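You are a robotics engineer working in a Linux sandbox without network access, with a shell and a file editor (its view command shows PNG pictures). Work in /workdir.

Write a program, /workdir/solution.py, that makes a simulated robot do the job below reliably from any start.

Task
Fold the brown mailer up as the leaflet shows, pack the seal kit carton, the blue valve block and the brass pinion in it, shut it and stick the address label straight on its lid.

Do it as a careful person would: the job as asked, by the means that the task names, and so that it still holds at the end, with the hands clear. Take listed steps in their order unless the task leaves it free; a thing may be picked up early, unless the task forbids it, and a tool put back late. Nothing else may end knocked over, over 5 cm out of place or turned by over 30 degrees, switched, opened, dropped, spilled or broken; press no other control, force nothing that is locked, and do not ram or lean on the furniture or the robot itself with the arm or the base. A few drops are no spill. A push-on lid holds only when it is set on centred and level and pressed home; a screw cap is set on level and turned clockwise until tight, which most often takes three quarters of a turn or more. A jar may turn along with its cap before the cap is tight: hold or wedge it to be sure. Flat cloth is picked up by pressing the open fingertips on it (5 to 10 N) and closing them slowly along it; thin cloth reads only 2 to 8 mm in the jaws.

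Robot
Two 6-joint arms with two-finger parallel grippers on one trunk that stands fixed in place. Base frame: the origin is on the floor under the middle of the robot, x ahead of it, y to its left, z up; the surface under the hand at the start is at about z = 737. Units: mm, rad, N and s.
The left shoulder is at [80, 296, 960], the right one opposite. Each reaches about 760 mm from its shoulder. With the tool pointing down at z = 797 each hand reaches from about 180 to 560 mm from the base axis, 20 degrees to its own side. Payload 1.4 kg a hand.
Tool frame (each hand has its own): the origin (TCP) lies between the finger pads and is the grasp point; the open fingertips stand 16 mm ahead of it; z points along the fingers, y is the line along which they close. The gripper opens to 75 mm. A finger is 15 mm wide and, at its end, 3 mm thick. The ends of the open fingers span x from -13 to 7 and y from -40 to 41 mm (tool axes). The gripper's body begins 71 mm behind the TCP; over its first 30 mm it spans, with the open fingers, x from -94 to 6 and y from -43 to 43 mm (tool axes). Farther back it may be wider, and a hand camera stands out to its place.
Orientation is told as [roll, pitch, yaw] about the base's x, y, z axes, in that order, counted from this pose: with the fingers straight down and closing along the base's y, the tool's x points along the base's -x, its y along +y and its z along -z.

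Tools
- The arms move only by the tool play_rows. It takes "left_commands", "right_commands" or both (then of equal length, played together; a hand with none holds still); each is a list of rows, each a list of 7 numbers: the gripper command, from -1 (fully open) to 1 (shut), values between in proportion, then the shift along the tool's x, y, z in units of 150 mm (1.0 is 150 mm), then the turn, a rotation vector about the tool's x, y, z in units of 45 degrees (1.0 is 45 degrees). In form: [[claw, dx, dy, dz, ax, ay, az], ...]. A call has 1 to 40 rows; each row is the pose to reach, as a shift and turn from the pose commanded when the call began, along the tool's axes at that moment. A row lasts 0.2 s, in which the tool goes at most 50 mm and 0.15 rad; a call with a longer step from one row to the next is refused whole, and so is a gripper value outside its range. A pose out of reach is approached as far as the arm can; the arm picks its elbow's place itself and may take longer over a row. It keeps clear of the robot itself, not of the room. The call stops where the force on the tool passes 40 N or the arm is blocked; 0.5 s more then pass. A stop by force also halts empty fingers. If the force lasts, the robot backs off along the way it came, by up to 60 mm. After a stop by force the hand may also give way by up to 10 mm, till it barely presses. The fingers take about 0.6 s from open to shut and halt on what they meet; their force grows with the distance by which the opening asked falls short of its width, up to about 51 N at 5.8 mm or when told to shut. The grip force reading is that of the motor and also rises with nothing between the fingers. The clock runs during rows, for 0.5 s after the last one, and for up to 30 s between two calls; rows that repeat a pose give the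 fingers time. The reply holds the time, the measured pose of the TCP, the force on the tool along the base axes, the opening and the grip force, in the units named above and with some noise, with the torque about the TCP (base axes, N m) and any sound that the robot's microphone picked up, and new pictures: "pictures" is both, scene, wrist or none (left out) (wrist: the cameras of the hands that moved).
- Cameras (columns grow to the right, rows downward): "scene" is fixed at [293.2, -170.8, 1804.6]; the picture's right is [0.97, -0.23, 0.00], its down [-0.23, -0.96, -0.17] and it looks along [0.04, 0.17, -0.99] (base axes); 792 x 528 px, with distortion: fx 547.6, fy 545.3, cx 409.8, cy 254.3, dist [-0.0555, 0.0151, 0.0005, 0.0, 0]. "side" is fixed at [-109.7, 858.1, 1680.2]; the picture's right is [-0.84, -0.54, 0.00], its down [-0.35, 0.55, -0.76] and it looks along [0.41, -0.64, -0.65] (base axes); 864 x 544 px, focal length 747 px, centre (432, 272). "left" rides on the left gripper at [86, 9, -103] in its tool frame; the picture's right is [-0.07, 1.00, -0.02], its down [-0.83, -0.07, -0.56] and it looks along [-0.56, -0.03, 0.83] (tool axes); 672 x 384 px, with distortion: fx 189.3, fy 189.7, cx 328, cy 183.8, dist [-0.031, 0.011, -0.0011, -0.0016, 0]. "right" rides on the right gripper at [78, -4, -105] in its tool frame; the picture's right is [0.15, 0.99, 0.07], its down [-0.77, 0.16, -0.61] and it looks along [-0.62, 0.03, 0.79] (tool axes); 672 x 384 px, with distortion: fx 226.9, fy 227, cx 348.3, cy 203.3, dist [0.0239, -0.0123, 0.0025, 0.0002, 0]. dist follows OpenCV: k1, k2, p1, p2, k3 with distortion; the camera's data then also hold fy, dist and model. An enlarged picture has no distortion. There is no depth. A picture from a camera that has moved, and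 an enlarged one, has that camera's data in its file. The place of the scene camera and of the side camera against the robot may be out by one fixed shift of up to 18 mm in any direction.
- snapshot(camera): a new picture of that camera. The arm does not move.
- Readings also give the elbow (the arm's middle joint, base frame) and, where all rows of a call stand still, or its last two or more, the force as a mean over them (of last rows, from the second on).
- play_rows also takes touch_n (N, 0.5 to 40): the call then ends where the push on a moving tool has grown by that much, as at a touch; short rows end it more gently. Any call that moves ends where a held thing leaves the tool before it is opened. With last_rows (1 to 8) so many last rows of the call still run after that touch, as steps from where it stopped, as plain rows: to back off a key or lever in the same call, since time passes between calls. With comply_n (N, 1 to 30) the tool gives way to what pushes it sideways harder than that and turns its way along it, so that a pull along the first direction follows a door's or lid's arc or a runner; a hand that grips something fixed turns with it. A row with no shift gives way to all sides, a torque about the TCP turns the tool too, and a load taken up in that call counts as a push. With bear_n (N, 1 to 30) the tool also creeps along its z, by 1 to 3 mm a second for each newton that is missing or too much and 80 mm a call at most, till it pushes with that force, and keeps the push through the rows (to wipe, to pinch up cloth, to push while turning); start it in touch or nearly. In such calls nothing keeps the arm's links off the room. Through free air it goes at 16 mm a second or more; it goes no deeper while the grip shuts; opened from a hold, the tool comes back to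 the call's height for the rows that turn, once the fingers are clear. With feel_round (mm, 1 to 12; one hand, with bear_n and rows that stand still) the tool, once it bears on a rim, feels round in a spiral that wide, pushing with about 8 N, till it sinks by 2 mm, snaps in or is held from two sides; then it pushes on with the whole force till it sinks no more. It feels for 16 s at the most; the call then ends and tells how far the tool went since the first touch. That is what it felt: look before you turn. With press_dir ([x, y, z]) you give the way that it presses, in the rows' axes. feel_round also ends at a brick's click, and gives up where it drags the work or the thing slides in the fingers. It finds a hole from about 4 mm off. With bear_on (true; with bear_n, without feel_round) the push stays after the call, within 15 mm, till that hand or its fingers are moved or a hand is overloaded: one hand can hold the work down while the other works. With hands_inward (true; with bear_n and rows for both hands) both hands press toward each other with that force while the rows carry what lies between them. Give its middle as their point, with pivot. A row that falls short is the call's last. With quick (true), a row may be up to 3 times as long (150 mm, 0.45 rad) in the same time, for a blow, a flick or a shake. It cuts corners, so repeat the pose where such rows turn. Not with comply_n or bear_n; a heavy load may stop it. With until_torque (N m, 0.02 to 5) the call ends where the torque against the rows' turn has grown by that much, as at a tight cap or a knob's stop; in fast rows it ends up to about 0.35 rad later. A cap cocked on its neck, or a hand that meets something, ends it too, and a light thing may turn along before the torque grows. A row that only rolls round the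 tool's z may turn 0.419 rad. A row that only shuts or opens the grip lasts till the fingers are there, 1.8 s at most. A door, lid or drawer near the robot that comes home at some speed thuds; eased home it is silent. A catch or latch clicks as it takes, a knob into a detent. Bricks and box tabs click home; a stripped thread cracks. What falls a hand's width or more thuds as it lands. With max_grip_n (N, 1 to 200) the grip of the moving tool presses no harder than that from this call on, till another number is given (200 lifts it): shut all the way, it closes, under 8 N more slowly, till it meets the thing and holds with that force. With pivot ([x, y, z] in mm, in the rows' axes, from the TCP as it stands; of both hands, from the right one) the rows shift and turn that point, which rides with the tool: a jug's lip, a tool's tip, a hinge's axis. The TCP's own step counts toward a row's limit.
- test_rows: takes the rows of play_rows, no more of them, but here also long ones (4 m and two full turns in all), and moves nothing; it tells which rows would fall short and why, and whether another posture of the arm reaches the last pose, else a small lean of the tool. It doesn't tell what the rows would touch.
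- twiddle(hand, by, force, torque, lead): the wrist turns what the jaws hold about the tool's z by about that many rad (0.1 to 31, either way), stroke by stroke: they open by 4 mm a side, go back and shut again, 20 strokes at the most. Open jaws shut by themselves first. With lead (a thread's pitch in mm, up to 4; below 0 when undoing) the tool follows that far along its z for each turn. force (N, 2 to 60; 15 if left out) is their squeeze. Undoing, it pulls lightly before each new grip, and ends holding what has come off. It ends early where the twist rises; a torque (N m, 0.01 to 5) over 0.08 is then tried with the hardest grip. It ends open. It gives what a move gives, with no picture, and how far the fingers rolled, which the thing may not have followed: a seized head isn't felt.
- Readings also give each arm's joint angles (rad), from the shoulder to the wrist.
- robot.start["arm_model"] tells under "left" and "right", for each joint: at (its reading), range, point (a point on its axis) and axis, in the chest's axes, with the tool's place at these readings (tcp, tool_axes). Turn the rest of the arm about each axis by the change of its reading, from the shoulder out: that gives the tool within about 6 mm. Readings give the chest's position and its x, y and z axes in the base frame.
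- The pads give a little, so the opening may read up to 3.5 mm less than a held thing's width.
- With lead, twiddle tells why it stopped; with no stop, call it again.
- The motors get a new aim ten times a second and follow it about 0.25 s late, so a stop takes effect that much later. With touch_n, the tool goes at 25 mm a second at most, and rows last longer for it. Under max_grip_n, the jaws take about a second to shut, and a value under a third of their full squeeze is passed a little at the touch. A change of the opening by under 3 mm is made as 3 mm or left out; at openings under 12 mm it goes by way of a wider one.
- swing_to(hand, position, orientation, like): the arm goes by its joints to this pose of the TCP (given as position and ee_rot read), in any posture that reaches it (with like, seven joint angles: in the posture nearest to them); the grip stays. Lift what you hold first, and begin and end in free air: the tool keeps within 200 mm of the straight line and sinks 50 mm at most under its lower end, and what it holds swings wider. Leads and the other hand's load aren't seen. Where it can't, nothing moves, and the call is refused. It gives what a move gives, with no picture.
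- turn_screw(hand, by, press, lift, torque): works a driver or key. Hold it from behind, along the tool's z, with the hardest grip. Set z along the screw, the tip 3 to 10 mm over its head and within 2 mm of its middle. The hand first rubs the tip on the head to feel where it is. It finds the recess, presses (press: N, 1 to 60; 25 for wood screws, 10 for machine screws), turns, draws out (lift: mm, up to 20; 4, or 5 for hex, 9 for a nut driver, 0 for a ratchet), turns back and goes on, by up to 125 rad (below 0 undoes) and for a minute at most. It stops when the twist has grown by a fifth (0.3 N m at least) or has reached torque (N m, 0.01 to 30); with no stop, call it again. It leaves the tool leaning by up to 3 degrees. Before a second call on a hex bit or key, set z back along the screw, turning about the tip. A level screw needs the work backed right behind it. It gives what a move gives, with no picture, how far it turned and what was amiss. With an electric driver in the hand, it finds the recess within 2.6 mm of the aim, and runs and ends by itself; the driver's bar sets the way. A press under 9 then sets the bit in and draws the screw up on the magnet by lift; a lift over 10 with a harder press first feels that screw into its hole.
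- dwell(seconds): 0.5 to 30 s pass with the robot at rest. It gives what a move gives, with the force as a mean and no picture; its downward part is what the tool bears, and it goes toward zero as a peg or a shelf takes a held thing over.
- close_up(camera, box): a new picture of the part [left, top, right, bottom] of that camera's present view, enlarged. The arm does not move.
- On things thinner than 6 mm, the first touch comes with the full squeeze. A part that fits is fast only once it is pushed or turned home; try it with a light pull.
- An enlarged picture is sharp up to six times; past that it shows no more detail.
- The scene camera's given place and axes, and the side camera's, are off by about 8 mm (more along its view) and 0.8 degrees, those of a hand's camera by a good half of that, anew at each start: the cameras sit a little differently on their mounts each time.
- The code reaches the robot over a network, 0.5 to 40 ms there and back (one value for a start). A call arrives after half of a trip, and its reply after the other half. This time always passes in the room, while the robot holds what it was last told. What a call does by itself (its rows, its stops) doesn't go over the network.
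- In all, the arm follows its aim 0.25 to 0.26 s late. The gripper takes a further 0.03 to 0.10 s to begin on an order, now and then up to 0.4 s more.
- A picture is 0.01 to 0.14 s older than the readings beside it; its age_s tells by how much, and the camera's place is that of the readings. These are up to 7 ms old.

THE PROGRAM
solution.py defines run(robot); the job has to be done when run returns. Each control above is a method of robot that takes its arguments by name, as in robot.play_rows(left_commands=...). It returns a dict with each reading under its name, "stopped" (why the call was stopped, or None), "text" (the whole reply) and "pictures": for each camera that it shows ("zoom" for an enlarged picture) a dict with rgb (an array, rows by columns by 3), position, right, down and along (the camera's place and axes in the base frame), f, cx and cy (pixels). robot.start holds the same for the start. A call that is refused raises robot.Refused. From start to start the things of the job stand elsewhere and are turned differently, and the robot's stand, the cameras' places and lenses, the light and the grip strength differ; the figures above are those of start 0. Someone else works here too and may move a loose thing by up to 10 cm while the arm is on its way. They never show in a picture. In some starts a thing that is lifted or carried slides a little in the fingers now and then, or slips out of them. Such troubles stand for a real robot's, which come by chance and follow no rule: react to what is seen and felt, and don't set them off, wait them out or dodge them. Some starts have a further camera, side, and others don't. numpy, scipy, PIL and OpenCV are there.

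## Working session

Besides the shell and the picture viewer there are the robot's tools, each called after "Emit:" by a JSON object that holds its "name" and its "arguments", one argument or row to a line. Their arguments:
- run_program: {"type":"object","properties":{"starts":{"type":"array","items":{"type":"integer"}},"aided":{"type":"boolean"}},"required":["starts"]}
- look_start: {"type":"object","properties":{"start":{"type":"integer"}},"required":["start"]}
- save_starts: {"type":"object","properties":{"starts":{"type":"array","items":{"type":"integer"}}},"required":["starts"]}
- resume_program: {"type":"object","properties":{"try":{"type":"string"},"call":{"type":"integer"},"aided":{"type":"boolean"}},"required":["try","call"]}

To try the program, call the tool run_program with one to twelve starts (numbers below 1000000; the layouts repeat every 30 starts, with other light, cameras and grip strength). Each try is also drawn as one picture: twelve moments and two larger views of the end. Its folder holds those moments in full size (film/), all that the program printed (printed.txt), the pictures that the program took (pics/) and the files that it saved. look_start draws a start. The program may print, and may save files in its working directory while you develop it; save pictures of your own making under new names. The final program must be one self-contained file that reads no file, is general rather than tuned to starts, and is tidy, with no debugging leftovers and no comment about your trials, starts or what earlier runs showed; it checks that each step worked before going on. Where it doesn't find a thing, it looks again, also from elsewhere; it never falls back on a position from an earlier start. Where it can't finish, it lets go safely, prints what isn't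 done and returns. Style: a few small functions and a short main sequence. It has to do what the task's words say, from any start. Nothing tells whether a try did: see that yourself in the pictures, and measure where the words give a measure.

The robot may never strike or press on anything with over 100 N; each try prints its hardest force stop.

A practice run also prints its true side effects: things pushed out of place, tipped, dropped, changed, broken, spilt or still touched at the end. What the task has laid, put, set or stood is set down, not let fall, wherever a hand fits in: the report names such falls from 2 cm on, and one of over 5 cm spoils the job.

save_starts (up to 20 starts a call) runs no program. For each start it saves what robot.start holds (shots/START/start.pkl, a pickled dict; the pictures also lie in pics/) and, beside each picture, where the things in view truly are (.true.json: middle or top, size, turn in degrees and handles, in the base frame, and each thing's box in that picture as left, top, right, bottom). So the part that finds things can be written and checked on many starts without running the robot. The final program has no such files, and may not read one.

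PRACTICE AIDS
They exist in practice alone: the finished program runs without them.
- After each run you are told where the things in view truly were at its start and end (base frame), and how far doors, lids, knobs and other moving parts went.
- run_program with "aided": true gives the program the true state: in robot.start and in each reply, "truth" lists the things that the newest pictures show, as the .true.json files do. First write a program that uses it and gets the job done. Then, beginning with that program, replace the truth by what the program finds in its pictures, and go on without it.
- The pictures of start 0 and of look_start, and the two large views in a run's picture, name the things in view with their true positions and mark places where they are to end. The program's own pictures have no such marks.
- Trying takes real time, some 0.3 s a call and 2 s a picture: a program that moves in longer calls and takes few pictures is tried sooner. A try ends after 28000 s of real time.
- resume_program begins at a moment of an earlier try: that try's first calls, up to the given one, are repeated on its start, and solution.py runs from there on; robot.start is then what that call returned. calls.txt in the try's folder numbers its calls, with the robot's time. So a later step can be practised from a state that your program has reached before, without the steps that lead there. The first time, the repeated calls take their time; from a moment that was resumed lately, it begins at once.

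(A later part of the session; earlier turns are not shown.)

```bash
cd /workdir && cat src/main.py src/dev.py && cat mk sm lg
```

```text
# ---------------------------------------------------------------- the job

SIDES = "right", "left"

# For each step: how the mailer is slid to its place, what is fetched for it, and the ways of doing it.
STEPS = {
    "raise the front wall": (drag, None, [partial(raise_front, side=side) for side in SIDES]),
    "bend the front wall": (drag, None, [partial(bend_front, side=side, y=y) for y in (42, 80) for side in SIDES]),
    **{f"fold the {side} front ear": (shift, None, [partial(fold_front_ear, side=side)]) for side in SIDES[::-1]},
    **{f"fold the {side} back ear": (shift, None, [partial(fold_back_ear, side=side)]) for side in SIDES},
    "roll the left wall": (shift, None, [partial(first_side, ahead=ahead) for ahead in (0, 30, 60)]),
    "roll the right wall": (shift, None, [second_side]),
    **{"pack the " + name: (shift, partial(fetch, name=name), [partial(stow, name=name)]) for name in PARTS},
    "shut the lid": (shift, None, [shut_lid]),
    "stick the label on": (partial(drag, grip=vec(0, 85, 75)), peel_label, [stick_label]),
    "rub the label down": (partial(drag, grip=vec(0, 85, 75)), None, [rub_label])}


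def lay_out(bench):
    """Brings the flat blank to its first place, and has a closer look at it there."""
    clear_parts(bench)
    bench.park()
    bench.locate()
    make_room(bench, next(iter(STEPS)))
    calibrate(bench, bench.box)


def carry_out(bench, name):
    get = STEPS[name][1]
    bench.locate()
    make_room(bench, name)
    if get:
        get(bench)
        bench.locate()
    bench.plan[name].action(bench)
    bench.check_folds()
    del bench.plan[name]


def persist(bench, step, *details):
    """Does a step. If it fails, the hands back off and it is begun anew from how the mailer lies then."""
    before = deepcopy(bench.box.fold)
    for _ in range(2):
        try:  #DEV
            return step(bench, *details)  #DEV
        except Failed as e:  #DEV
            failure(bench, 'RETRY', e)  #DEV
        #FINAL with suppress(Failed):
        #FINAL     return step(bench, *details)
        bench.retreat()
        bench.box.fold = deepcopy(before)
    step(bench, *details)


import time, json, pickle, base64, zlib
np.set_printoptions(precision=1, suppress=True, linewidth=200)
RETRUE = True; TRUTH = {}; LAST = {}; CAMS = {}; NPIC = [0]; CALLS = [0]; REPLY = [None]; SOUNDS = []
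def log(*a):
    with open('log.txt', 'a') as f: print(*a, file=f)
def short(n): return ''.join(w[0] for w in n.replace('brown mailer ', '').split()).upper()
class Spy:
    def __init__(s, robot):
        s.robot, s.start, s.Refused = robot, robot.start, robot.Refused; s.see(robot.start)
    def see(s, r):
        TRUTH.update({t['name']: t for t in r.get('truth', [])})
        if 't' in r: REPLY[0] = r
        SOUNDS.extend(l for l in r.get('text', '').split('\n') if 'sound' in l.lower() or 'click' in l or 'thud' in l)
        return r
    def __getattr__(s, n):
        def call(**k):
            r = getattr(s.robot, n)(**k); CALLS[0] += 1
            return s.see(r)
        return call
def true_box():
    m = TRUTH['brown mailer']
    return Mailer(m['centre'][0], m['centre'][1], m['centre'][2] - 1.5, m['yaw'] + 90)
def state(A, tag=''):
    if isinstance(A, Rehearsal): return
    m = TRUTH.get('brown mailer', {})
    loc = A.box.local if A.box else (lambda p: p)
    f = lambda v: ','.join(f'{x:.0f}' for x in v)
    items = {h.side[0]: f"({f(loc(h.at))} e {f(loc(h.p)-loc(h.at))} w{h.width:.0f} F{','.join(f'{x:.1f}' for x in (h.force@A.box.R if A.box else h.force))} N{np.linalg.norm(REPLY[0][h.side+'_ft_force']):.0f})" for h in A.hands}
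    for h in A.hands:
        if np.abs(h.at - LAST.get(h.side, 0)).max() < 1.5 and np.abs(h.p - LAST.get(h.side + 'p', 0)).max() < .1: del items[h.side[0]]
        else: LAST[h.side] = h.at; LAST[h.side + 'p'] = h.p
    if m:
        now = np.r_[m['centre'], m['yaw'] + 90, m['tilt']]
        if np.abs(now - LAST.get('m', 0)).max() > 1.5: items['box'] = f(now); LAST['m'] = now
    for k in 'carton', 'block', 'pinion', 'label':
        if NAMES[k] in TRUTH:
            t = TRUTH[NAMES[k]]; now = np.r_[t['centre'], t['yaw'], t['tilt']]
            if np.abs(now - LAST.setdefault('@' + k, now)).max() > 1.5: p, h = gauge(now[:3], now[3]); items[k] = f(np.r_[loc(p), h - A.box.pose[3], now[4]]); LAST['@' + k] = now
    items.update({short(n): round(t['now']) for n, t in sorted(TRUTH.items()) if 'now' in t and abs(t['now'] - LAST.get(short(n), 0)) > 1.5})
    log(f"[{tag}] {REPLY[0].get('t'):.0f}", ' '.join(f'{k}={v}' for k, v in items.items()), *SOUNDS); SOUNDS.clear()
    LAST.update(items)
def proj(c, P):
    d = np.atleast_2d(P) - c['position']; z = d @ c['along']
    return np.c_[c['cx'] + c['f'] * (d @ c['right']) / z, c['cy'] + c['f'] * (d @ c['down']) / z]
def shot(A, tag='', p=(0, 0, 60), size=260, cam='side'):
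    if isinstance(A, Rehearsal): return
    p = A.box(p)
    if cam not in A.robot.start['pictures']: cam = 'scene'
    c = A.robot.start['pictures'][cam]; u = proj(c, p)[0]; r = size * c['f'] / ((p - c['position']) @ c['along']); H, W = c['rgb'].shape[:2]
    box = [int(max(0, u[0] - r)), int(max(0, u[1] - r * .63)), int(min(W, u[0] + r)), int(min(H, u[1] + r * .63))]
    rgb = A.robot.snapshot(camera=cam)['pictures'][cam]['rgb'] if cam in ('left', 'right') else A.robot.close_up(camera=cam, box=box)['pictures']['zoom']['rgb']
    save(rgb, tag)
def save(rgb, tag=''):
    im = np.ascontiguousarray(rgb[:, :, ::-1]); NPIC[0] += 1
    cv2.putText(im, tag, (5, 50), 0, 0.9, (0, 0, 255), 2)
    cv2.imwrite(f's{NPIC[0]:02d}.jpg', im)
def overlay(view, thing, tag=''):
    im = view.data['rgb'].copy()
    for c, _ in thing.faces():
        P = np.vstack([np.linspace(a, b, 12) for a, b in zip(c, np.roll(c, -1, 0))])
        cv2.polylines(im, [(view.pixels(P) * 16).astype(np.int32)], True, (255, 0, 0), 1, cv2.LINE_AA, 4)
    save(im, tag)
def freeze(o):
    if isinstance(o, (Mailer, Label, Need)): return ('@' + type(o).__name__, freeze(o.__dict__))
    if callable(o): return ('#', o.func.__name__, o.keywords) if isinstance(o, partial) else ('#', o.__name__, {})
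    return {k: freeze(v) for k, v in o.items()} if isinstance(o, dict) else o
def thaw(o):
    if isinstance(o, tuple) and isinstance(o[0], str) and o[0][0] == '@':
        n = object.__new__(globals()[o[0][1:]]); n.__dict__.update(thaw(o[1])); return n
    if isinstance(o, tuple) and isinstance(o[0], str) and o[0] == '#': return partial(globals()[o[1]], **o[2])
    return {k: thaw(v) for k, v in o.items()} if isinstance(o, dict) else o
NAMES = dict(mailer='brown mailer', label='address label', carton='seal kit carton', block='blue valve block', pinion='brass pinion')
GAUGE = []; NK = [0]
def gauge(p, h=0):
    if not GAUGE: return np.array(p, float), h
    T, E = Mailer(*GAUGE[0]), Mailer(*GAUGE[1]); return E(T.local(np.array(p))), h + E.pose[3] - T.pose[3]
def keep(A, *views):
    NK[0] += 1
    if 'DRY' not in globals(): pickle.dump(dict(views=[(v.data, v.hand and v.hand.side, v.reading) for v in views], err={h.side: h.error for h in A.hands}, se=A.scene_error, box=freeze(A.box), truth=TRUTH, gauge=GAUGE, parts=A.parts), open(f'k{NK[0]:02d}.pkl', 'wb'))
def spotted(A, name, score, place, heading, n):
    t = TRUTH.get(NAMES[name]); e = ''
    if t: p, h = gauge(t['centre'], t['yaw']); e = f"err {(place - p)[:2]} {(heading - h + 90) % 360 - 180 if name in ('label', 'mailer') else (heading - h + 90) % 180 - 90:.0f}"
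    log(f'  {name} {score:.2f} n{n} {place[:2].round()} {heading:.0f} {e}')
def located(A, view, count, box):
    e = ''
    if TRUTH: T = true_box(); e = f"err {(box.pose - np.append(*gauge(T.pose[:3], T.pose[3])))[[0, 1, 3]]}"
    log(f'  loc k{NK[0]} {count:.2f} {box.pose[[0, 1, 3]].round()} {e}', *(f'{short(k)}={v[0]:.0f}' for k, v in box.fold.items() if v % 90))
    if count < .7: overlay(view, box, f'k{NK[0]}')
def calibrated(A, count, n):
    if TRUTH: GAUGE[:] = true_box().pose, A.box.pose.copy()
    log('  cal', count, n, A.box.pose, TRUTH and GAUGE[1] - GAUGE[0], A.scene_error, *(h.error[:6] for h in A.hands))
def planned(A):
    out, last = [], None
    for n in A.plan.values():
        at = '(%.0f,%.0f,%.0f)' % tuple(n.place[[0, 1, 3]]); out += [at] * (at != last) + [n.note]; last = at
    log('plan', *out)
def verdict(A):
    if not TRUTH: return
    T = true_box(); L = TRUTH['address label']
    log('VERDICT label', T.local(np.array(L['centre'])), (L['yaw'] + 90 - T.pose[3] + 90) % 180 - 90, L['tilt'], 'lid', T.local(np.array(TRUTH.get('brown mailer lid', L)['centre'])), *(f"{short(n)}={t['now']:.0f}" for n, t in sorted(TRUTH.items()) if 'now' in t and abs(t['now'] - 90) > 3))
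def checkpoint(A, name):
    cams = {k: dict(c, rgb=c['rgb'].shape) for k, c in A.robot.start['pictures'].items()}
    rest = freeze({k: v for k, v in A.__dict__.items() if k not in ('robot', 'hands', 'left', 'right', 'heard')})
    open(f'ck_{name}.pkl', 'wb').write(zlib.compress(pickle.dumps(dict(call=CALLS[0], hands=[h.__dict__ for h in A.hands], rest=rest, cams=cams, truth=TRUTH, gauge=GAUGE))))
    log(f'== {name} call {CALLS[0]}')
def run(robot):
    import traceback
    robot = Spy(robot); A = Bench(robot); names = [n for n, _ in STAGES]; first = 0
    if RESUME:
        d = pickle.loads(zlib.decompress(base64.b64decode(RESUME[1]))); first = names.index(RESUME[0]); CALLS[0] = d['call']
        for h, s in zip(A.hands, d['hands']): h.__dict__.update(s)
        A.__dict__.update(thaw(d['rest'])); TRUTH.update(d['truth']); GAUGE[:] = d['gauge']
        robot.start = dict(robot.start, pictures={k: dict(c, rgb=np.zeros(c['rgb'], np.uint8)) for k, c in d['cams'].items()})
    try:
        for name, step in STAGES[first:]:
            checkpoint(A, name)
            if name == STOP: break
            step(A); state(A, name + ' done')
    except Exception as e:
        failure(A, 'EXC', e)
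def failure(A, kind, e):
    import traceback
    log(kind, repr(e)[:130], *[f'{f.name}:{f.lineno}' for f in traceback.extract_tb(e.__traceback__) if f.name not in ('run', 'persist', 'work', 'go', 'move', 'play', 'note', 'expect', '<lambda>')]); state(A, 'exc')
    log(*[l for l in REPLY[0]['text'].split('\n') if 'reach' in l]); shot(A, kind)
STAGES = [('survey', lambda A: persist(A, survey)), ('setup', make_plan), ('layout', lambda A: persist(A, lay_out))] + [(k, lambda A, n=n: persist(A, carry_out, n)) for k, n in zip('front bend earL earR bearR bearL rollL rollR carton block pinion shut label rub'.split(), STEPS)] + [('end', lambda A: (A.park(), A.robot.snapshot(camera='scene'), verdict(A), shot(A, 'end', (0, 0, 74), 150), check_label(A)))]
def wrench(A, h, about):
    q = joints(h.sign, *h.reading); P, W = chain(h.sign, q)
    w = np.linalg.solve(np.c_[np.cross(W, h.reading[0] - P), W], (joints(h.sign, *h.aim) - q) * STIFFNESS)
    return w[:3] @ A.box.R, (w[3:] + np.cross(h.at - A.box(about), w[:3])) @ A.box.R
def tipshot(A, h, tag='', r=70):
    c = A.robot.snapshot(camera=h.side)['pictures'][h.side]; u = proj(c, h.reading[0])[0]
    save(A.robot.close_up(camera=h.side, box=[int(u[0] - r), int(u[1] - r * .6), int(u[0] + r), int(u[1] + r * .6)])['pictures']['zoom']['rgb'], tag)
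#!/usr/bin/env python3
# mk exp.py [stop=STAGE] [from=RUN:STAGE]
import zlib,sys,os,base64,pickle
os.chdir('/workdir'); o=dict(a.split('=') for a in sys.argv[1:] if '=' in a); fs=[a for a in sys.argv[1:] if '=' not in a]
s=''.join(open(f).read() for f in [f'src/{n}.py' for n in 'kin motion model vision bench find fold pack shut label main dev'.split() if os.path.exists(f'src/{n}.py')]+fs)
res=None
if 'from' in o:
    run,st=o['from'].split(':'); b=open(f'runs/{run}/ck_{st}.pkl','rb').read(); res=(o.get('as',st),base64.b64encode(b).decode()); print('resume',run,'call',pickle.loads(zlib.decompress(b))['call'])
s+=f'\nRESUME={res!r}\nSTOP={o.get("stop")!r}\n'
open('solution.py','w').write(s); compile(s,'solution.py','exec'); os.system('date')
#!/bin/bash
# sm RUNPREFIX : summary
cd /workdir; date; for d in $(ls -d runs/$1* | sort -V); do echo "# $d: $(grep '^== ' $d/log.txt | tail -n 1), drags $(( $(grep -c '^\[drag' $d/log.txt) / 2 )), lifts $(grep -c '^\[lift' $d/log.txt), presses $(grep -c '^\[sq' $d/log.txt)"; grep -E '^(RETRY|EXC|VERDICT|NOTE)' $d/log.txt | sed 's/  */ /g' | cut -c1-${2:-260}; done
#!/bin/bash
# lg RUN_startN FROM TO [width]
echo "#### $1"; sed -n "/^== $2 /,/^== $3 /p" /workdir/runs/$1/log.txt | grep -v ' done\]' | sed 's/  */ /g; s/-0\.0/0/g; s/\[ /[/g' | cut -c1-${4:-170}
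```

```bash
cd /workdir && cat src/kin.py src/motion.py
```

```text
import re
from contextlib import suppress
from copy import deepcopy
from functools import partial

import cv2
import numpy as np
from scipy import ndimage
from scipy.spatial import cKDTree
from scipy.spatial.transform import Rotation

X, Y, Z = np.eye(3)
LEVEL = X + Y


class Failed(Exception):
    """A step could not be done."""


# ---------------------------------------------------------------- geometry

def vec(*a):
    return np.array(a, float)


def unit(v):
    return np.asarray(v) / np.linalg.norm(v, axis=-1, keepdims=True)


def dot(a, b):
    return (a * b).sum(-1)


def spin(degrees):
    """The matrix of a rotation vector given in degrees."""
    return cv2.Rodrigues(np.radians(degrees))[0]


def toward(a, b, degrees):
    """The direction that lies so many degrees from a toward b."""
    return a * np.cos(np.radians(degrees)) + b * np.sin(np.radians(degrees))


def attitude(pointing, camera_side):
    """Tool axes with the fingers along `pointing` and the hand camera toward `camera_side`."""
    z = unit(pointing)
    y = unit(np.cross(z, camera_side))
    return np.column_stack([np.cross(y, z), y, z])


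# ---------------------------------------------------------------- arms

DOWN = attitude(-Z, -X)
TIP = vec(-2, 0, 16)
STIFFNESS = vec(1400, 1400, 1400, 175, 175, 175)  # N mm for each degree
CHEST = vec(0, 0, 800), 0, (153, 410, 61)  # a block: its middle, heading and half sizes
BODY = [CHEST] + [(vec(60, y, 900), 0, (45, 45, 100)) for y in (300, -300)]
JOINT_RANGE = np.array([[-148, 173], [-88, 118], [24, 175], [-88, 88], [-88, 88], [-118, 118]])


def leaning(ahead, inward):
    """Tool axes with the camera toward the robot and the fingers pointing down, ahead and inward by these degrees."""
    return spin(-inward * X) @ spin(-ahead * Y) @ DOWN


def shoulder(sign):
    return vec(60, 300 * sign, 960)


def joints(sign, p, R):
    """Joint angles in degrees that put the fingertips at these poses; sign is 1 for the left arm, -1 for the right."""
    wrist, (x, y, z) = p - R @ (TIP + (44, 0, 166.3)) - shoulder(sign), np.moveaxis(R, -1, 0)
    out = unit(wrist * LEVEL)
    across, pitch = out @ spin(-90 * Z), np.arctan2(-z @ Z, dot(z, out))
    r, h = dot(wrist, out) - 20 - 74 * np.cos(pitch), wrist @ Z + 74 * np.sin(pitch)
    upper, fore, d = 264, np.hypot(245, 60), np.clip(np.hypot(r, h), 20, 516.2)
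    lift = np.arctan2(r, h) - np.arccos((upper ** 2 + d ** 2 - fore ** 2) / (2 * upper * d))
    elbow = np.pi - np.arccos((upper ** 2 + fore ** 2 - d ** 2) / (2 * upper * fore)) + np.arctan2(60, 245)
    return np.degrees([np.arctan2(out @ Y, out @ X), lift, elbow, pitch - lift - elbow + np.pi / 2,
                       np.arcsin(dot(z, across)), np.arctan2(dot(x, across), dot(y, across))]).T


def chain(sign, q):
    """A point on each joint's axis, and the axes."""
    pan = spin(q[0] * Z)
    upper, fore, wrist = (pan @ spin(a * Y) for a in np.cumsum(q[1:4]) - (0, 90, 90))
    links = [shoulder(sign), pan @ (20, 0, 0), upper @ (0, 0, 264), fore @ (245, 0, 60), wrist @ (74, 0, 0), 0 * X]
    return np.cumsum(links, axis=0), np.array([Z, pan @ Y, pan @ Y, pan @ Y, wrist @ Z, wrist @ spin(q[4] * Z) @ X])


def bent(sign, p, R, bends):
    """Where a pose of the fingertips gets to when the joints turn on by `bends`."""
    points, axes = chain(sign, joints(sign, p, R))
    for point, axis, bend in zip(points[::-1], axes[::-1], bends[::-1]):
        turn = spin(axis * bend)
        p, R = point + turn @ (p - point), turn @ R
    return p, R


def leeway(sign, p, R):
    """Degrees that the joints have left at these poses; below zero a pose is out of reach."""
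    q = joints(sign, p, R)
    stretch = 257 - 258 * np.cos(np.radians(q[..., 2] / 2 - 7))
    return np.minimum(np.minimum(q - JOINT_RANGE[:, 0], JOINT_RANGE[:, 1] - q).min(-1), stretch)


def skin(gap):
    """Points on a hand and its camera, from the fingertips and in the hand's axes."""
    half = [(x, gap / 2 + y, -d) for d, y, xs in ((0, 2, (-6, 6)), (36, 10, (-38, 8)), (72, 26, (-92, -43, 8))) for x in xs]
    half += [(8, 44, -105), (-94, 44, -105), (108, 12, -138), (96, 12, -122), (94, 12, -153), (-12, 30, -200), (-72, 30, -200)]
    return np.vstack([half, np.multiply(half, (1, -1, 1))])


def outside(points, middle, heading, half):
    """How far the nearest of the points is from an upright block."""
    return (abs((points - middle) @ spin(heading * Z)) - half).max(-1).min(-1)


def room(blocks, sign, p, R, gap):
    """The leeway of the joints or, where that is less, half of the mm that the hand has to spare beside the blocks."""
    points = p[..., None, :] + skin(gap) @ np.swapaxes(R, -1, -2)
    return np.min([leeway(sign, p, R)] + [outside(points, *block) / 2 - 5 for block in blocks], axis=0)


def to(p=None, R=None, gap=None, force=0 * X, speed=150, wait=0):
    """A waypoint of the fingertips and the force they press with there; a pose or gap left out stays."""
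    return p, R, gap, force, speed, wait


class Hand:
    """One arm. `at` and `axes` tell where its fingertips are; `p`, `R`, `gap` and `push` what they were told."""

    def __init__(self, side, reading):
        self.side, self.sign = side, 1 if side == "left" else -1
        self.error = np.zeros(17)  # joint zeros, shift and tilt of the shoulder, shift and turn of the camera
        self.read(reading)
        self.gap = self.width
        self.relax()

    def read(self, reading):
        R = Rotation.from_euler("xyz", reading[self.side + "_ee_rot"]).as_matrix() @ DOWN
        self.reading = reading[self.side + "_position"] + R @ TIP, R
        self.width = reading[self.side + "_grip_width"]

    def relax(self):
        self.aim, self.push = self.reading, 0 * X
        self.contact = 0 * X  # from the fingertips to where the hand presses, in its own axes
        self.p, self.R = self.true(*self.aim)

    @property
    def at(self):
        return self.true(*self.reading)[0]

    @property
    def axes(self):
        return self.true(*self.reading)[1]

    @property
    def force(self):
        """What the fingertips press with, reckoned from how far the joints are bent."""
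        q = joints(self.sign, *self.reading)
        points, axes = chain(self.sign, q)
        return np.linalg.pinv(np.cross(axes, self.reading[0] - points) / STIFFNESS[:, None]) @ (joints(self.sign, *self.aim) - q)

    def true(self, p, R):
        """The true pose that goes with one read from the motors."""
        p, R = bent(self.sign, p, R, self.error[:6])
        root, tilt = shoulder(self.sign), spin([*self.error[9:11], 0])
        return root + self.error[6:9] + tilt @ (p - root), tilt @ R

    def aim_for(self, p, R, force):
        """The pose to tell the motors, so that the soft joints press with `force` at the true pose (p, R)."""
        root, tilt = shoulder(self.sign), spin([*self.error[9:11], 0])
        p, R = root + (p - root - self.error[6:9]) @ tilt, tilt.T @ R
        points, axes = chain(self.sign, joints(self.sign, p, R))
        return bent(self.sign, p, R, np.cross(axes, p + R @ self.contact - points) @ force / STIFFNESS - self.error[:6])

    def order(self, p, R, gap, force):
        """The same, but kept off the robot's chest."""
        p, R = self.aim_for(p, R, force)
        return p + max(0, 11 - outside(p + skin(gap) @ R.T, *CHEST)) * X, R

    def steps(self, waypoints, start=None):
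        """One (place, axes, gap, force) for each row along the waypoints."""
        steps = [start or (self.p, self.R, self.gap, self.push)]
        for *goal, speed, wait in waypoints:
            p, R, gap, force = steps[-1]
            p1, R1, gap1, force1 = (old if new is None else new for old, new in zip(steps[-1], goal))
            turn = Rotation.from_matrix(R.T @ R1).as_rotvec(degrees=True)
            (a, A), (b, B) = self.aim_for(p, R, force), self.aim_for(p1, R1, force1)
            count = max(np.linalg.norm(p1 - p) / (0.2 * speed), np.linalg.norm(b - a) / 35,
                        Rotation.from_matrix(A.T @ B).magnitude() / 0.12, abs(gap1 - gap) / 25, 1)
            for k in np.linspace(0, 1, int(np.ceil(count)) + 1)[1:]:
                steps.append((p + (p1 - p) * k, R @ spin(turn * k), gap + (gap1 - gap) * k, force + (force1 - force) * k))
            steps += steps[-1:] * round(wait / 0.2)
        return steps[1:]

    def room_along(self, waypoints, blocks):
        return min(room(blocks, self.sign, *pose, gap)
                   for p, R, gap, force in self.steps(waypoints, waypoints[0][:4]) for pose in ((p, R), self.aim_for(p, R, force)))

    def row(self, *step):
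        (p0, R0), (p, R), gap = self.aim, self.order(*step), step[2]
        shift = (p - R @ TIP - p0 + R0 @ TIP) @ R0 / 150
        turn = Rotation.from_matrix(R0.T @ R).as_rotvec(degrees=True) / 45
        return [float(v) for v in (np.clip(1 - gap / 37.5, -1, 1), *shift, *turn)]


class Arms:
    def __init__(self, robot):
        self.robot, self.heard = robot, ""
        self.left, self.right = self.hands = [Hand(side, robot.start) for side in ("left", "right")]

    def note(self, reply):
        """Takes the readings from a reply. A thing that leaves the fingers shows in their width, so that stop is let pass."""
        self.heard += reply["text"]
        for hand in self.hands:
            hand.read(reply)
            if reply["stopped"]:
                hand.relax()
        if reply["stopped"] and "left the tool" not in reply["stopped"]:
            raise Failed(reply["stopped"])
        if any(float(mm) > 12 for mm in re.findall(r"short by ([\d.]+) mm", reply["text"])):
            raise Failed("a pose was out of reach")

    def swing(self, hand, p, R, detour=True):
        """Goes through free air by the joints."""
        place, axes = aim = hand.order(p, R, hand.gap, 0 * X)
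        angles = Rotation.from_matrix(axes @ DOWN).as_euler("xyz")
        try:
            self.note(self.robot.swing_to(hand=hand.side, position=(place - axes @ TIP).tolist(), orientation=angles.tolist()))
        except self.robot.Refused as refusal:
            if not detour:
                raise Failed(refusal) from None
            for pose in (vec(300, 380 * hand.sign, 940), DOWN), (p, R):
                self.swing(hand, *pose, detour=False)
        hand.p, hand.R, hand.push, hand.aim = p, R, 0 * X, aim

    def move(self, paths, **options):
        """Plays {hand: waypoints} together."""
        self.play({hand: hand.steps(path) for hand, path in paths.items()}, **options)

    def play(self, steps, **options):
        """Plays {hand: steps}, in as many calls as it takes."""
        count = min(max(map(len, steps.values())), 40)
        part = {hand: steps.get(hand) or hand.steps([to(force=None)]) for hand in self.hands}
        part = {hand: (s + s[-1:] * count)[:count] for hand, s in part.items()}
        try:
            reply = self.robot.play_rows(**{h.side + "_commands": [h.row(*step) for step in s] for h, s in part.items()}, **options)
        except self.robot.Refused as refusal:
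            raise Failed(refusal) from None
        done = max(map(int, re.findall(r"row (\d+)", reply["stopped"] or reply["text"])), default=count)
        if reply["stopped"] or 'short by' in reply["text"]: log('NOTE', done, count, (reply["stopped"] or re.search('(left|right) hand out.*', reply["text"])[0].replace('out of reach, approached as far as the arm can', ''))[:150])  #DEV
        for hand, s in part.items():
            hand.p, hand.R, hand.gap, hand.push = s[done - 1]
            hand.aim = hand.order(*s[done - 1])
        self.note(reply)
        rest = {hand: hand.steps([to(*s[done - 1])] if reply["stopped"] else []) + steps.get(hand, [])[done:] for hand, s in part.items()}
        if any(rest.values()):
            self.play(rest, **options)

    def go(self, hand, *waypoints, **options):
        self.move({hand: waypoints}, **options)

    def settle(self, hand):
        """Makes up for what friction keeps a free hand short of its goal, and returns that much."""
        short = hand.p - hand.at
        self.go(hand, to(hand.p + short))
        return short
```

```bash
cd /workdir && cat src/bench.py src/find.py
```

```text
# ---------------------------------------------------------------- the work bench

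TABLE = ground(vec(500, 50, 0), 900, 1500, 5)
BESIDE = vec(-40, 230, 160), leaning(30, 12)  # a pose beside the mailer, out of the scene camera's way


class Bench(Arms):
    """The arms together with the cameras and with what is known of the things."""

    def __init__(self, robot):
        super().__init__(robot)
        self.box, self.label, self.parts, self.plan = Mailer(380, 0, 740, 0), Label(0, 0, 0, 0), {}, {}
        self.scene_error, self.blocks, self.free_top = np.zeros(6), BODY, None

    def view(self, hand):
        reply = self.robot.snapshot(camera=hand.side)
        return View(reply["pictures"][hand.side], hand.error, hand)

    def overview(self, middle=None, radius=None):
        """The scene camera's picture: all of it, or enlarged around a place."""
        if middle is None:
            return View(self.robot.snapshot(camera="scene")["pictures"]["scene"], self.scene_error)
        whole = View(self.robot.start["pictures"]["scene"], self.scene_error)
        ring = whole.pixels(middle + radius * CIRCLE)
        part = np.clip([ring.min(0), ring.max(0)], 0, whole.light.shape[::-1]).astype(int)
        return View(self.robot.close_up(camera="scene", box=part.ravel().tolist())["pictures"]["zoom"], self.scene_error)

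    def locate(self):
        """Sees where the mailer has got to and how its creases stand. Returns the picture."""
        for span in 0, 300, 600:
            box = deepcopy(self.box)
            if span:
                self.park()
                turns = box.pose[3] + np.arange(-60, 61, 12)
                box.pose[:] = np.append(*spot(self.overview(), box.pattern(), box.pose[:3], span, span, turns)[1:])
            view = self.overview(box(60, 0, 0), 340)
            keep(self, view)  #DEV
            count = align([view], box, [(box.pose, (20, 20, 0, 6))] + [(angle, 8) for angle in box.fold.values() if angle % 90])
            located(self, view, count / len(silhouette(box.faces(), view.camera()[0], 0)[0]), box)  #DEV
            if count > 0.55 * len(silhouette(box.faces(), view.camera()[0], 0)[0]):
                self.box = box
                return view
        raise Failed("the mailer is not to be seen as it should be")

    def check_folds(self):
        """Sees to it that no card shows any more where the folded panels lay."""
        view, points = self.locate(), self.box(ground(100 * X, 480, 520, 5).reshape(-1, 3))
        brown = sample(view.brown, view.pixels(points)[None])[0]
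        card = [covered(self.box.faces(), view.camera()[0], points + 8 * way) for way in CIRCLE[::3]]
        bare = covered(Mailer(*self.box.pose).faces(), self.box(1e4 * Z), points) & ~np.any(card, 0) & (self.inland(points) > 10)
        limit = (np.nanpercentile(brown[np.all(card, 0)], 75) + np.nanmedian(brown[~np.any(card, 0)])) / 2
        log('  stray', 25 * (brown[bare] > limit).sum())  #DEV
        self.expect(25 * (brown[bare] > limit).sum() < 1000, "a flap has not stayed folded")

    def inland(self, points):
        """How far points are from the table's edge and from whatever stands on it for good."""
        return ndimage.map_coordinates(self.free_top, np.moveaxis(points - TABLE[0, 0], -1, 0)[:2] / 5, order=1, cval=-99)

    def easiest(self, hand, choices, path, enough=12, blocks=None):
        """Returns the first choice whose path(choice) leaves the hand enough room, or else the best one; and that room."""
        rooms = []
        for choice in choices:
            rooms.append(hand.room_along(path(choice), blocks or self.blocks))
            if rooms[-1] > enough:
                break
        return choices[np.argmax(rooms)], max(rooms)

    def work(self, hand, *waypoints, **options):
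        """Plays waypoints given in the mailer's axes. If the other hand holds it down, that one braces against the push."""
        steps, other = {hand: hand.steps(self.box.placed(hand.sign, *w) for w in waypoints)}, self.other(hand)
        if other.push[2] < -5:
            steps[other] = [(other.p, other.R, other.gap, other.push * Z - 0.65 * force * LEVEL) for *_, force in steps[hand]]
        self.play(steps, **options)

    def other(self, hand):
        return self.right if hand is self.left else self.left

    def above(self, hand, p):
        """A place over p that is higher than the things on the table, and easier to reach."""
        return p + max(0, self.box.pose[2] + 130 - p[2]) * (Z + (vec(330, 300 * hand.sign, 0) - p) * LEVEL / 700)

    def travel(self, hand, p, R):
        start, end = self.above(hand, hand.p), self.above(hand, p)
        if start[2] > hand.p[2] + 5:
            self.go(hand, to(start))
        self.swing(hand, end, R)
        if end[2] > p[2] + 5:
            self.go(hand, to(p))

    def reach(self, hand, p, R):
        self.travel(hand, *self.box.placed(hand.sign, p, R)[:2])

    def where(self, hand):
        return self.box.local(hand.at) * (1, hand.sign, 1)

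    def meets(self, hand):
        """Whether something stands against the hand's push."""
        return hand.force @ unit(hand.push) > 1.6

    def clicks(self):
        return self.heard.count("click")

    def holds(self, hand, least, most):
        return least < hand.width < most

    def pinches(self, hand, least, most, what):
        self.expect(self.holds(hand, least, most), f"the fingers are {hand.width:.0f} mm apart on {what}")

    def park(self, *hands):
        for hand in hands or self.hands:
            aside = vec(0, 540 * hand.sign, 960)
            if not np.allclose(hand.p, aside):
                self.travel(hand, aside, attitude(-Z, -Y * hand.sign))

    def withdraw(self, hand):
        """Lets go of whatever the hand has, a part only after setting it down, and backs out."""
        if hand.gap == 0 and hand.width > 20:
            with suppress(Failed):
                self.go(hand, to(hand.at * LEVEL + (self.box.pose[2] + 3) * Z), touch_n=10)
        with suppress(Failed):
            self.go(hand, to(hand.at, hand.axes), to(gap=min(hand.width + 14, 75), wait=0.6), to(hand.at - 45 * hand.axes[:, 2], speed=60))
        with suppress(Failed):
            self.go(hand, to(self.above(hand, hand.p) + 10 * hand.sign * Y), max_grip_n=200)

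    def retreat(self):
        """Takes both hands away, the one that holds the work down last."""
        for hand in sorted(self.hands, key=lambda hand: -hand.push[2]):
            self.withdraw(hand)
        self.park()

    def expect(self, condition, complaint):
        if not condition:
            raise Failed(complaint)


class Rehearsal(Bench):
    """Goes through a step in thought only, and notes the hands' poses from where the mailer lies at first."""

    def __init__(self, bench, box):
        super().__init__(bench.robot)
        self.box, self.origin, self.label, self.blocks, self.poses = deepcopy(box), box(0, 0, 0), bench.label, bench.blocks, {}
        for hand, real in zip(self.hands, bench.hands):
            hand.error, hand.p, hand.R = real.error, *box.placed(hand.sign, *BESIDE)[:2]

    def play(self, steps, **options):
        for hand in steps:
            for hand.p, hand.R, hand.gap, hand.push in steps[hand]:
                hand.reading = hand.aim_for(hand.p, hand.R, 0 * X)
                for p, R in (hand.p, hand.R), hand.aim_for(hand.p, hand.R, hand.push):
                    roughly = hand.sign, *p // 12, *R.ravel() // 0.15, hand.gap // 15
                    self.poses[roughly] = hand.sign, p - self.origin, R, hand.gap

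    def swing(self, hand, p, R):
        self.play({hand: [(p, R, hand.gap, 0 * X)]})

    def meets(self, hand):
        return True

    def clicks(self):
        return 2

    def holds(self, hand, least, most):
        return True

    def expect(self, condition, complaint):
        pass


# ---------------------------------------------------------------- finding the things

LOOKS = [((0, 60, 120), -Z, Y - X), ((40, 190, 50), (0, -0.1, -1), -X), ((0, 120, 60), (0, -1.2, -1), -X),
         ((60, 60, 50), (0.6, -0.3, -1), -X), ((20, 40, 50), (0.6, -0.4, -1), Y), ((-90, 70, 50), -Z, Y),
         ((-60, 200, 100), -Z, Y - X)]


def seek(bench, name):
    """Looks for a thing all over the table, if need be with the hands' cameras too. Returns its place and heading."""
    bench.park()
    wanted = PATTERNS.get(name) or bench.box.pattern(), vec(450, 50, bench.box.pose[2]), 640, 1360
    found = [spot(bench.overview(), *wanted)]
    for hand, x, y in (bench.left, 390, 340), (bench.left, 280, 520), (bench.right, 390, -380):
        if found[-1][0] < 0.42:
            bench.swing(hand, vec(x, y, 950), DOWN)
            found.append(spot(bench.view(hand), *wanted))
            bench.park(hand)
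    score, place, heading = max(found, key=lambda f: f[0])
    spotted(bench, name, score, place, heading, len(found))  #DEV
    bench.expect(score > 0.32, f"the {name} is not to be seen")
    return place, heading


def calibrate(bench, around):
    """Learns where the hands and the cameras truly are, from pictures of the flat blank taken around a given pose."""
    views = {hand: [] for hand in bench.hands}
    for hand in bench.hands:
        bench.go(hand, to(gap=75))
        for p, pointing, camera_side in LOOKS:
            p, R = around.placed(hand.sign, p, attitude(pointing, camera_side))[:2]
            if room(bench.blocks, hand.sign, *hand.aim_for(p, R, 0 * X), 75) > 6:
                with suppress(Failed):
                    bench.travel(hand, p, R)
                    views[hand].append(bench.view(hand))
        bench.park(hand)
    everything = sum(views.values(), [bench.overview(bench.box(90, 0, 0), 330)])
    keep(bench, *everything)  #DEV
    if not bench.scene_error.any():
        bench.scene_error[:3] = rough_shift(everything[1:], bench.box)
        bench.box.pose[:3] += bench.scene_error[:3]
    unknowns = [(bench.box.pose, (30, 30, 10, 5)), (bench.scene_error, SCENE_SPREAD)] + [(hand.error, ARM_SPREAD) for hand in views]
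    count = align(everything, bench.box, unknowns, 40, [match_fingertips(v) for v in views.values()])
    calibrated(bench, count, len(everything))  #DEV
    if count < 200 * len(everything):
        for error, _ in unknowns[1:]:
            error[:] = 0
        raise Failed("the cameras do not agree on where the mailer lies")


def map_table(bench):
    """The bare top is what has the table's smoothly changing colour and hangs together with the mailer's place."""
    view, grid = bench.overview(), TABLE + bench.box.pose[2] * Z
    rgb, colour, (x, y, _) = sample(view.rgb, view.pixels(grid)), table_colour(view, grid), np.moveaxis(grid / 500, -1, 0)
    terms = np.dstack([x ** 0, x, y, x * x, x * y, y * y])
    for limit in 0.5, 0.4, 0.35:
        top = contrast(rgb, colour)[..., 3] < limit
        colour = (terms @ np.linalg.lstsq(terms[top], rgb[top], rcond=None)[0]).clip(0)
    card = covered(bench.box.faces(), bench.box(1e4 * Z), grid.reshape(-1, 3)).reshape(top.shape)
    parts = [np.linalg.norm(grid - place, axis=-1) < 55 for place, _ in bench.parts.values()]
    top = ndimage.median_filter(top, 5) | ndimage.binary_dilation(card, iterations=2) | np.any(parts, axis=0)
    cores = ndimage.label(ndimage.distance_transform_edt(top) > 10)[0]
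    top = ndimage.distance_transform_edt(cores != np.median(cores[card & (cores > 0)])) <= 10
    top |= card | ndimage.binary_closing(top, iterations=4)
    bench.free_top = 5 * (ndimage.distance_transform_edt(top) - ndimage.distance_transform_edt(~top))
    save(np.nan_to_num(np.where((abs(bench.free_top) < 6)[..., None], (255, 0, 0), rgb))[::-1, ::-1].astype(np.uint8))  #DEV


def find_label(bench):
    place, heading = seek(bench, "label")
    label = bench.label
    label.pose[:] = *place + 75 * Z, heading
    align([bench.overview(label.pose[:3], 160)], label, [(label.pose, (8, 8, 0, 5))], 14)
    spotted(bench, 'label', 1, label.pose[:3], label.pose[3], 0)  #DEV
    bench.blocks = [*BODY, (label.pose[:3] + 23 * toward(X, Y, label.pose[3]) - 75 * Z, label.pose[3], (71, 60, 75))]


def survey(bench):
    place, heading = seek(bench, "mailer")
    bench.box = Mailer(*place, heading)
    calibrate(bench, Mailer(380, 0, 820, 0))
    find_label(bench)
    bench.label.camera_side = label_grip(bench, (-1, 1))[1]
    bench.parts = {name: seek(bench, name) for name in PARTS}
    map_table(bench)


# ---------------------------------------------------------------- making room

def apart(a, b):
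    """How far poses of the mailer are from each other, in mm at its flaps."""
    return np.sqrt((a - b) ** 2 @ vec(1, 1, 0, 9))


class Need:
    """The space that one way of doing a step takes around the mailer, and the place chosen for it."""

    def __init__(self, bench, box, action):
        rehearsal = Rehearsal(bench, box)
        action(rehearsal)
        self.action, self.fold, self.poses = action, rehearsal.box.fold, list(rehearsal.poses.values())
        grid = box(ground(100 * X, 480, 480, 60).reshape(-1, 3))
        self.outline = box.local(np.vstack([rim(box)[0], grid[covered(box.faces(), box(1e4 * Z), grid)]])) * LEVEL
        self.place = None

    def room(self, bench, places):
        origin, R = places[:, :3], np.array([spin(heading * Z) for heading in places[:, 3]])
        hands = [room(bench.blocks, sign, origin + R @ p, R @ axes, gap) for sign, p, axes, gap in self.poses]
        return np.min([self.spare(bench, places) / 2, *hands], axis=0)

    def spare(self, bench, places):
        """How far the outline stays from what is in its way. It may hang over the table's near edge."""
        spokes = np.array([self.outline @ spin(heading * Z).T for heading in places[:, 3]])
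        edge, overhang = places[:, None, :3] + spokes, 0.3 * (67 - spokes[..., 0]).clip(0)
        return np.minimum((bench.inland(edge) + overhang).min(1), outside(edge, *bench.blocks[-1]))

    def route(self, bench, start):
        """Poses from `start` to the chosen place, each moved aside as far as the outline needs."""
        aside = np.array([(x, y, 0, 0) for x in range(-120, 41, 8) for y in range(-80, 81, 16)])
        poses = np.linspace(start, self.place, int(apart(start, self.place) / 20) + 3)[1:]
        poses[:, 2] = start[2]
        for pose in poses[:-1]:
            pose += aside[(self.spare(bench, pose + aside).clip(None, 6) - np.linalg.norm(aside, axis=1) / 3).argmax()]
        return poses


def make_plan(bench):
    """Chooses how each step is done and where the mailer lies for it, so that the hands have room and it is seldom moved."""
    z, options = bench.box.pose[2], {}
    places = np.array([(x, y, z, h) for x in range(290, 451, 10) for y in range(-100, 221, 20) for h in range(-40, 36, 5)])
    box, cost = Mailer(390, 0, z, 0), apart(places, bench.box.pose) / 100

    def trips(place):
        return apart(places, place) / 40 + 2 * (places != place).any(1)

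    for name, (_, _, ways) in STEPS.items():
        needs = [Need(bench, box, way) for way in ways]
        rooms = np.array([need.room(bench, places) for need in needs])
        cost = [(trips(place) + cost).min() for place in places] + 10 * np.exp(-rooms.max(0) / 3) + (apart(places, box.pose) / 180) ** 2
        options[name], box.fold = (needs, rooms, cost), needs[0].fold
    best = cost.argmin()
    for name, (needs, rooms, cost) in reversed(options.items()):
        best = (trips(places[best]) + cost).argmin()
        bench.plan = {name: needs[rooms[:, best].clip(None, 10).argmax()], **bench.plan}
        bench.plan[name].place = places[best]
        bench.plan[name].note = f'{rooms[:, best].max():.0f}' + 'abcd'[rooms[:, best].clip(None, 10).argmax()] * (len(rooms) > 1)  #DEV
    planned(bench)  #DEV


def make_room(bench, name):
    """Slides the mailer to the place chosen for a step, unless it lies well enough."""
    need, slide = bench.plan[name], STEPS[name][0]
    for slack in 2, 2, 2.5, 3, 4, 6:
        here, there = need.room(bench, np.array([bench.box.pose, need.place]))
        if apart(bench.box.pose, need.place) < (32 if here > min(there - slack, 5) else 2.5 * slack):
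            return
        slide(bench, [pose for pose in need.route(bench, bench.box.pose) if abs(pose[3] - bench.box.pose[3]) < 42])
        bench.locate()
    raise Failed("the mailer does not slide to where there is room")


def drag(bench, route, grip=vec(10, 140, 3)):
    """Presses a fingertip of each hand on the mailer and slides it along. The fingers go a quarter farther, as they creep on the card."""
    box, heading = bench.box, (bench.box.pose[3] + route[-1][3]) / 2
    stops = [box] + [Mailer(*box.pose + 1.25 * (pose - box.pose)) for pose in route]
    askew = spin(-heading * Z) * (0.87, 0.87, 1) if abs(heading) > 32 else np.eye(3)

    def stroke(choice):
        p, R = choice
        return [to(box(p + 40 * Z), R, 0), to(box(p + 20 * Z)), to(box(p - 3 * Z), speed=60), to(force=-8 * Z),
                *(to(b(p), force=3 * unit(b(p) - a(p)) - 8 * Z, speed=300) for a, b in zip(stops, stops[1:]))]

    strokes = {}
    for hand in bench.hands:
        p = askew @ (grip * (1, hand.sign, 1))
        out = unit((box(p) - shoulder(hand.sign)) * LEVEL)
        choices = [(p + ahead * X, attitude(k * out - Z - 0.2 * hand.sign * Y, side))
                   for ahead in (0, 35) for side in (-X, hand.sign * np.cross(Z, out)) for k in (0, 0.3, 0.6)]
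        strokes[hand] = stroke(bench.easiest(hand, choices, stroke)[0])
        bench.travel(hand, *strokes[hand][0][:2])
    bench.move({hand: path[:4] for hand, path in strokes.items()})
    bench.move({hand: path[4:] for hand, path in strokes.items()})
    state(bench, 'drag')  #DEV
    for _ in range(2):
        bench.move({hand: [to(hand.p + (path[-1][0] - hand.at).clip(-8, 8) * LEVEL, force=None)] for hand, path in strokes.items()})
    state(bench, 'drag')  #DEV
    bench.move({hand: [to(hand.at, force=-8 * Z), to(), to(hand.at + 20 * Z)] for hand in strokes})
    box.pose[:] = route[-1]
    bench.retreat()
```

```bash
cd /workdir && ./mk
```

```text
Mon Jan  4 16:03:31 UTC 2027
```

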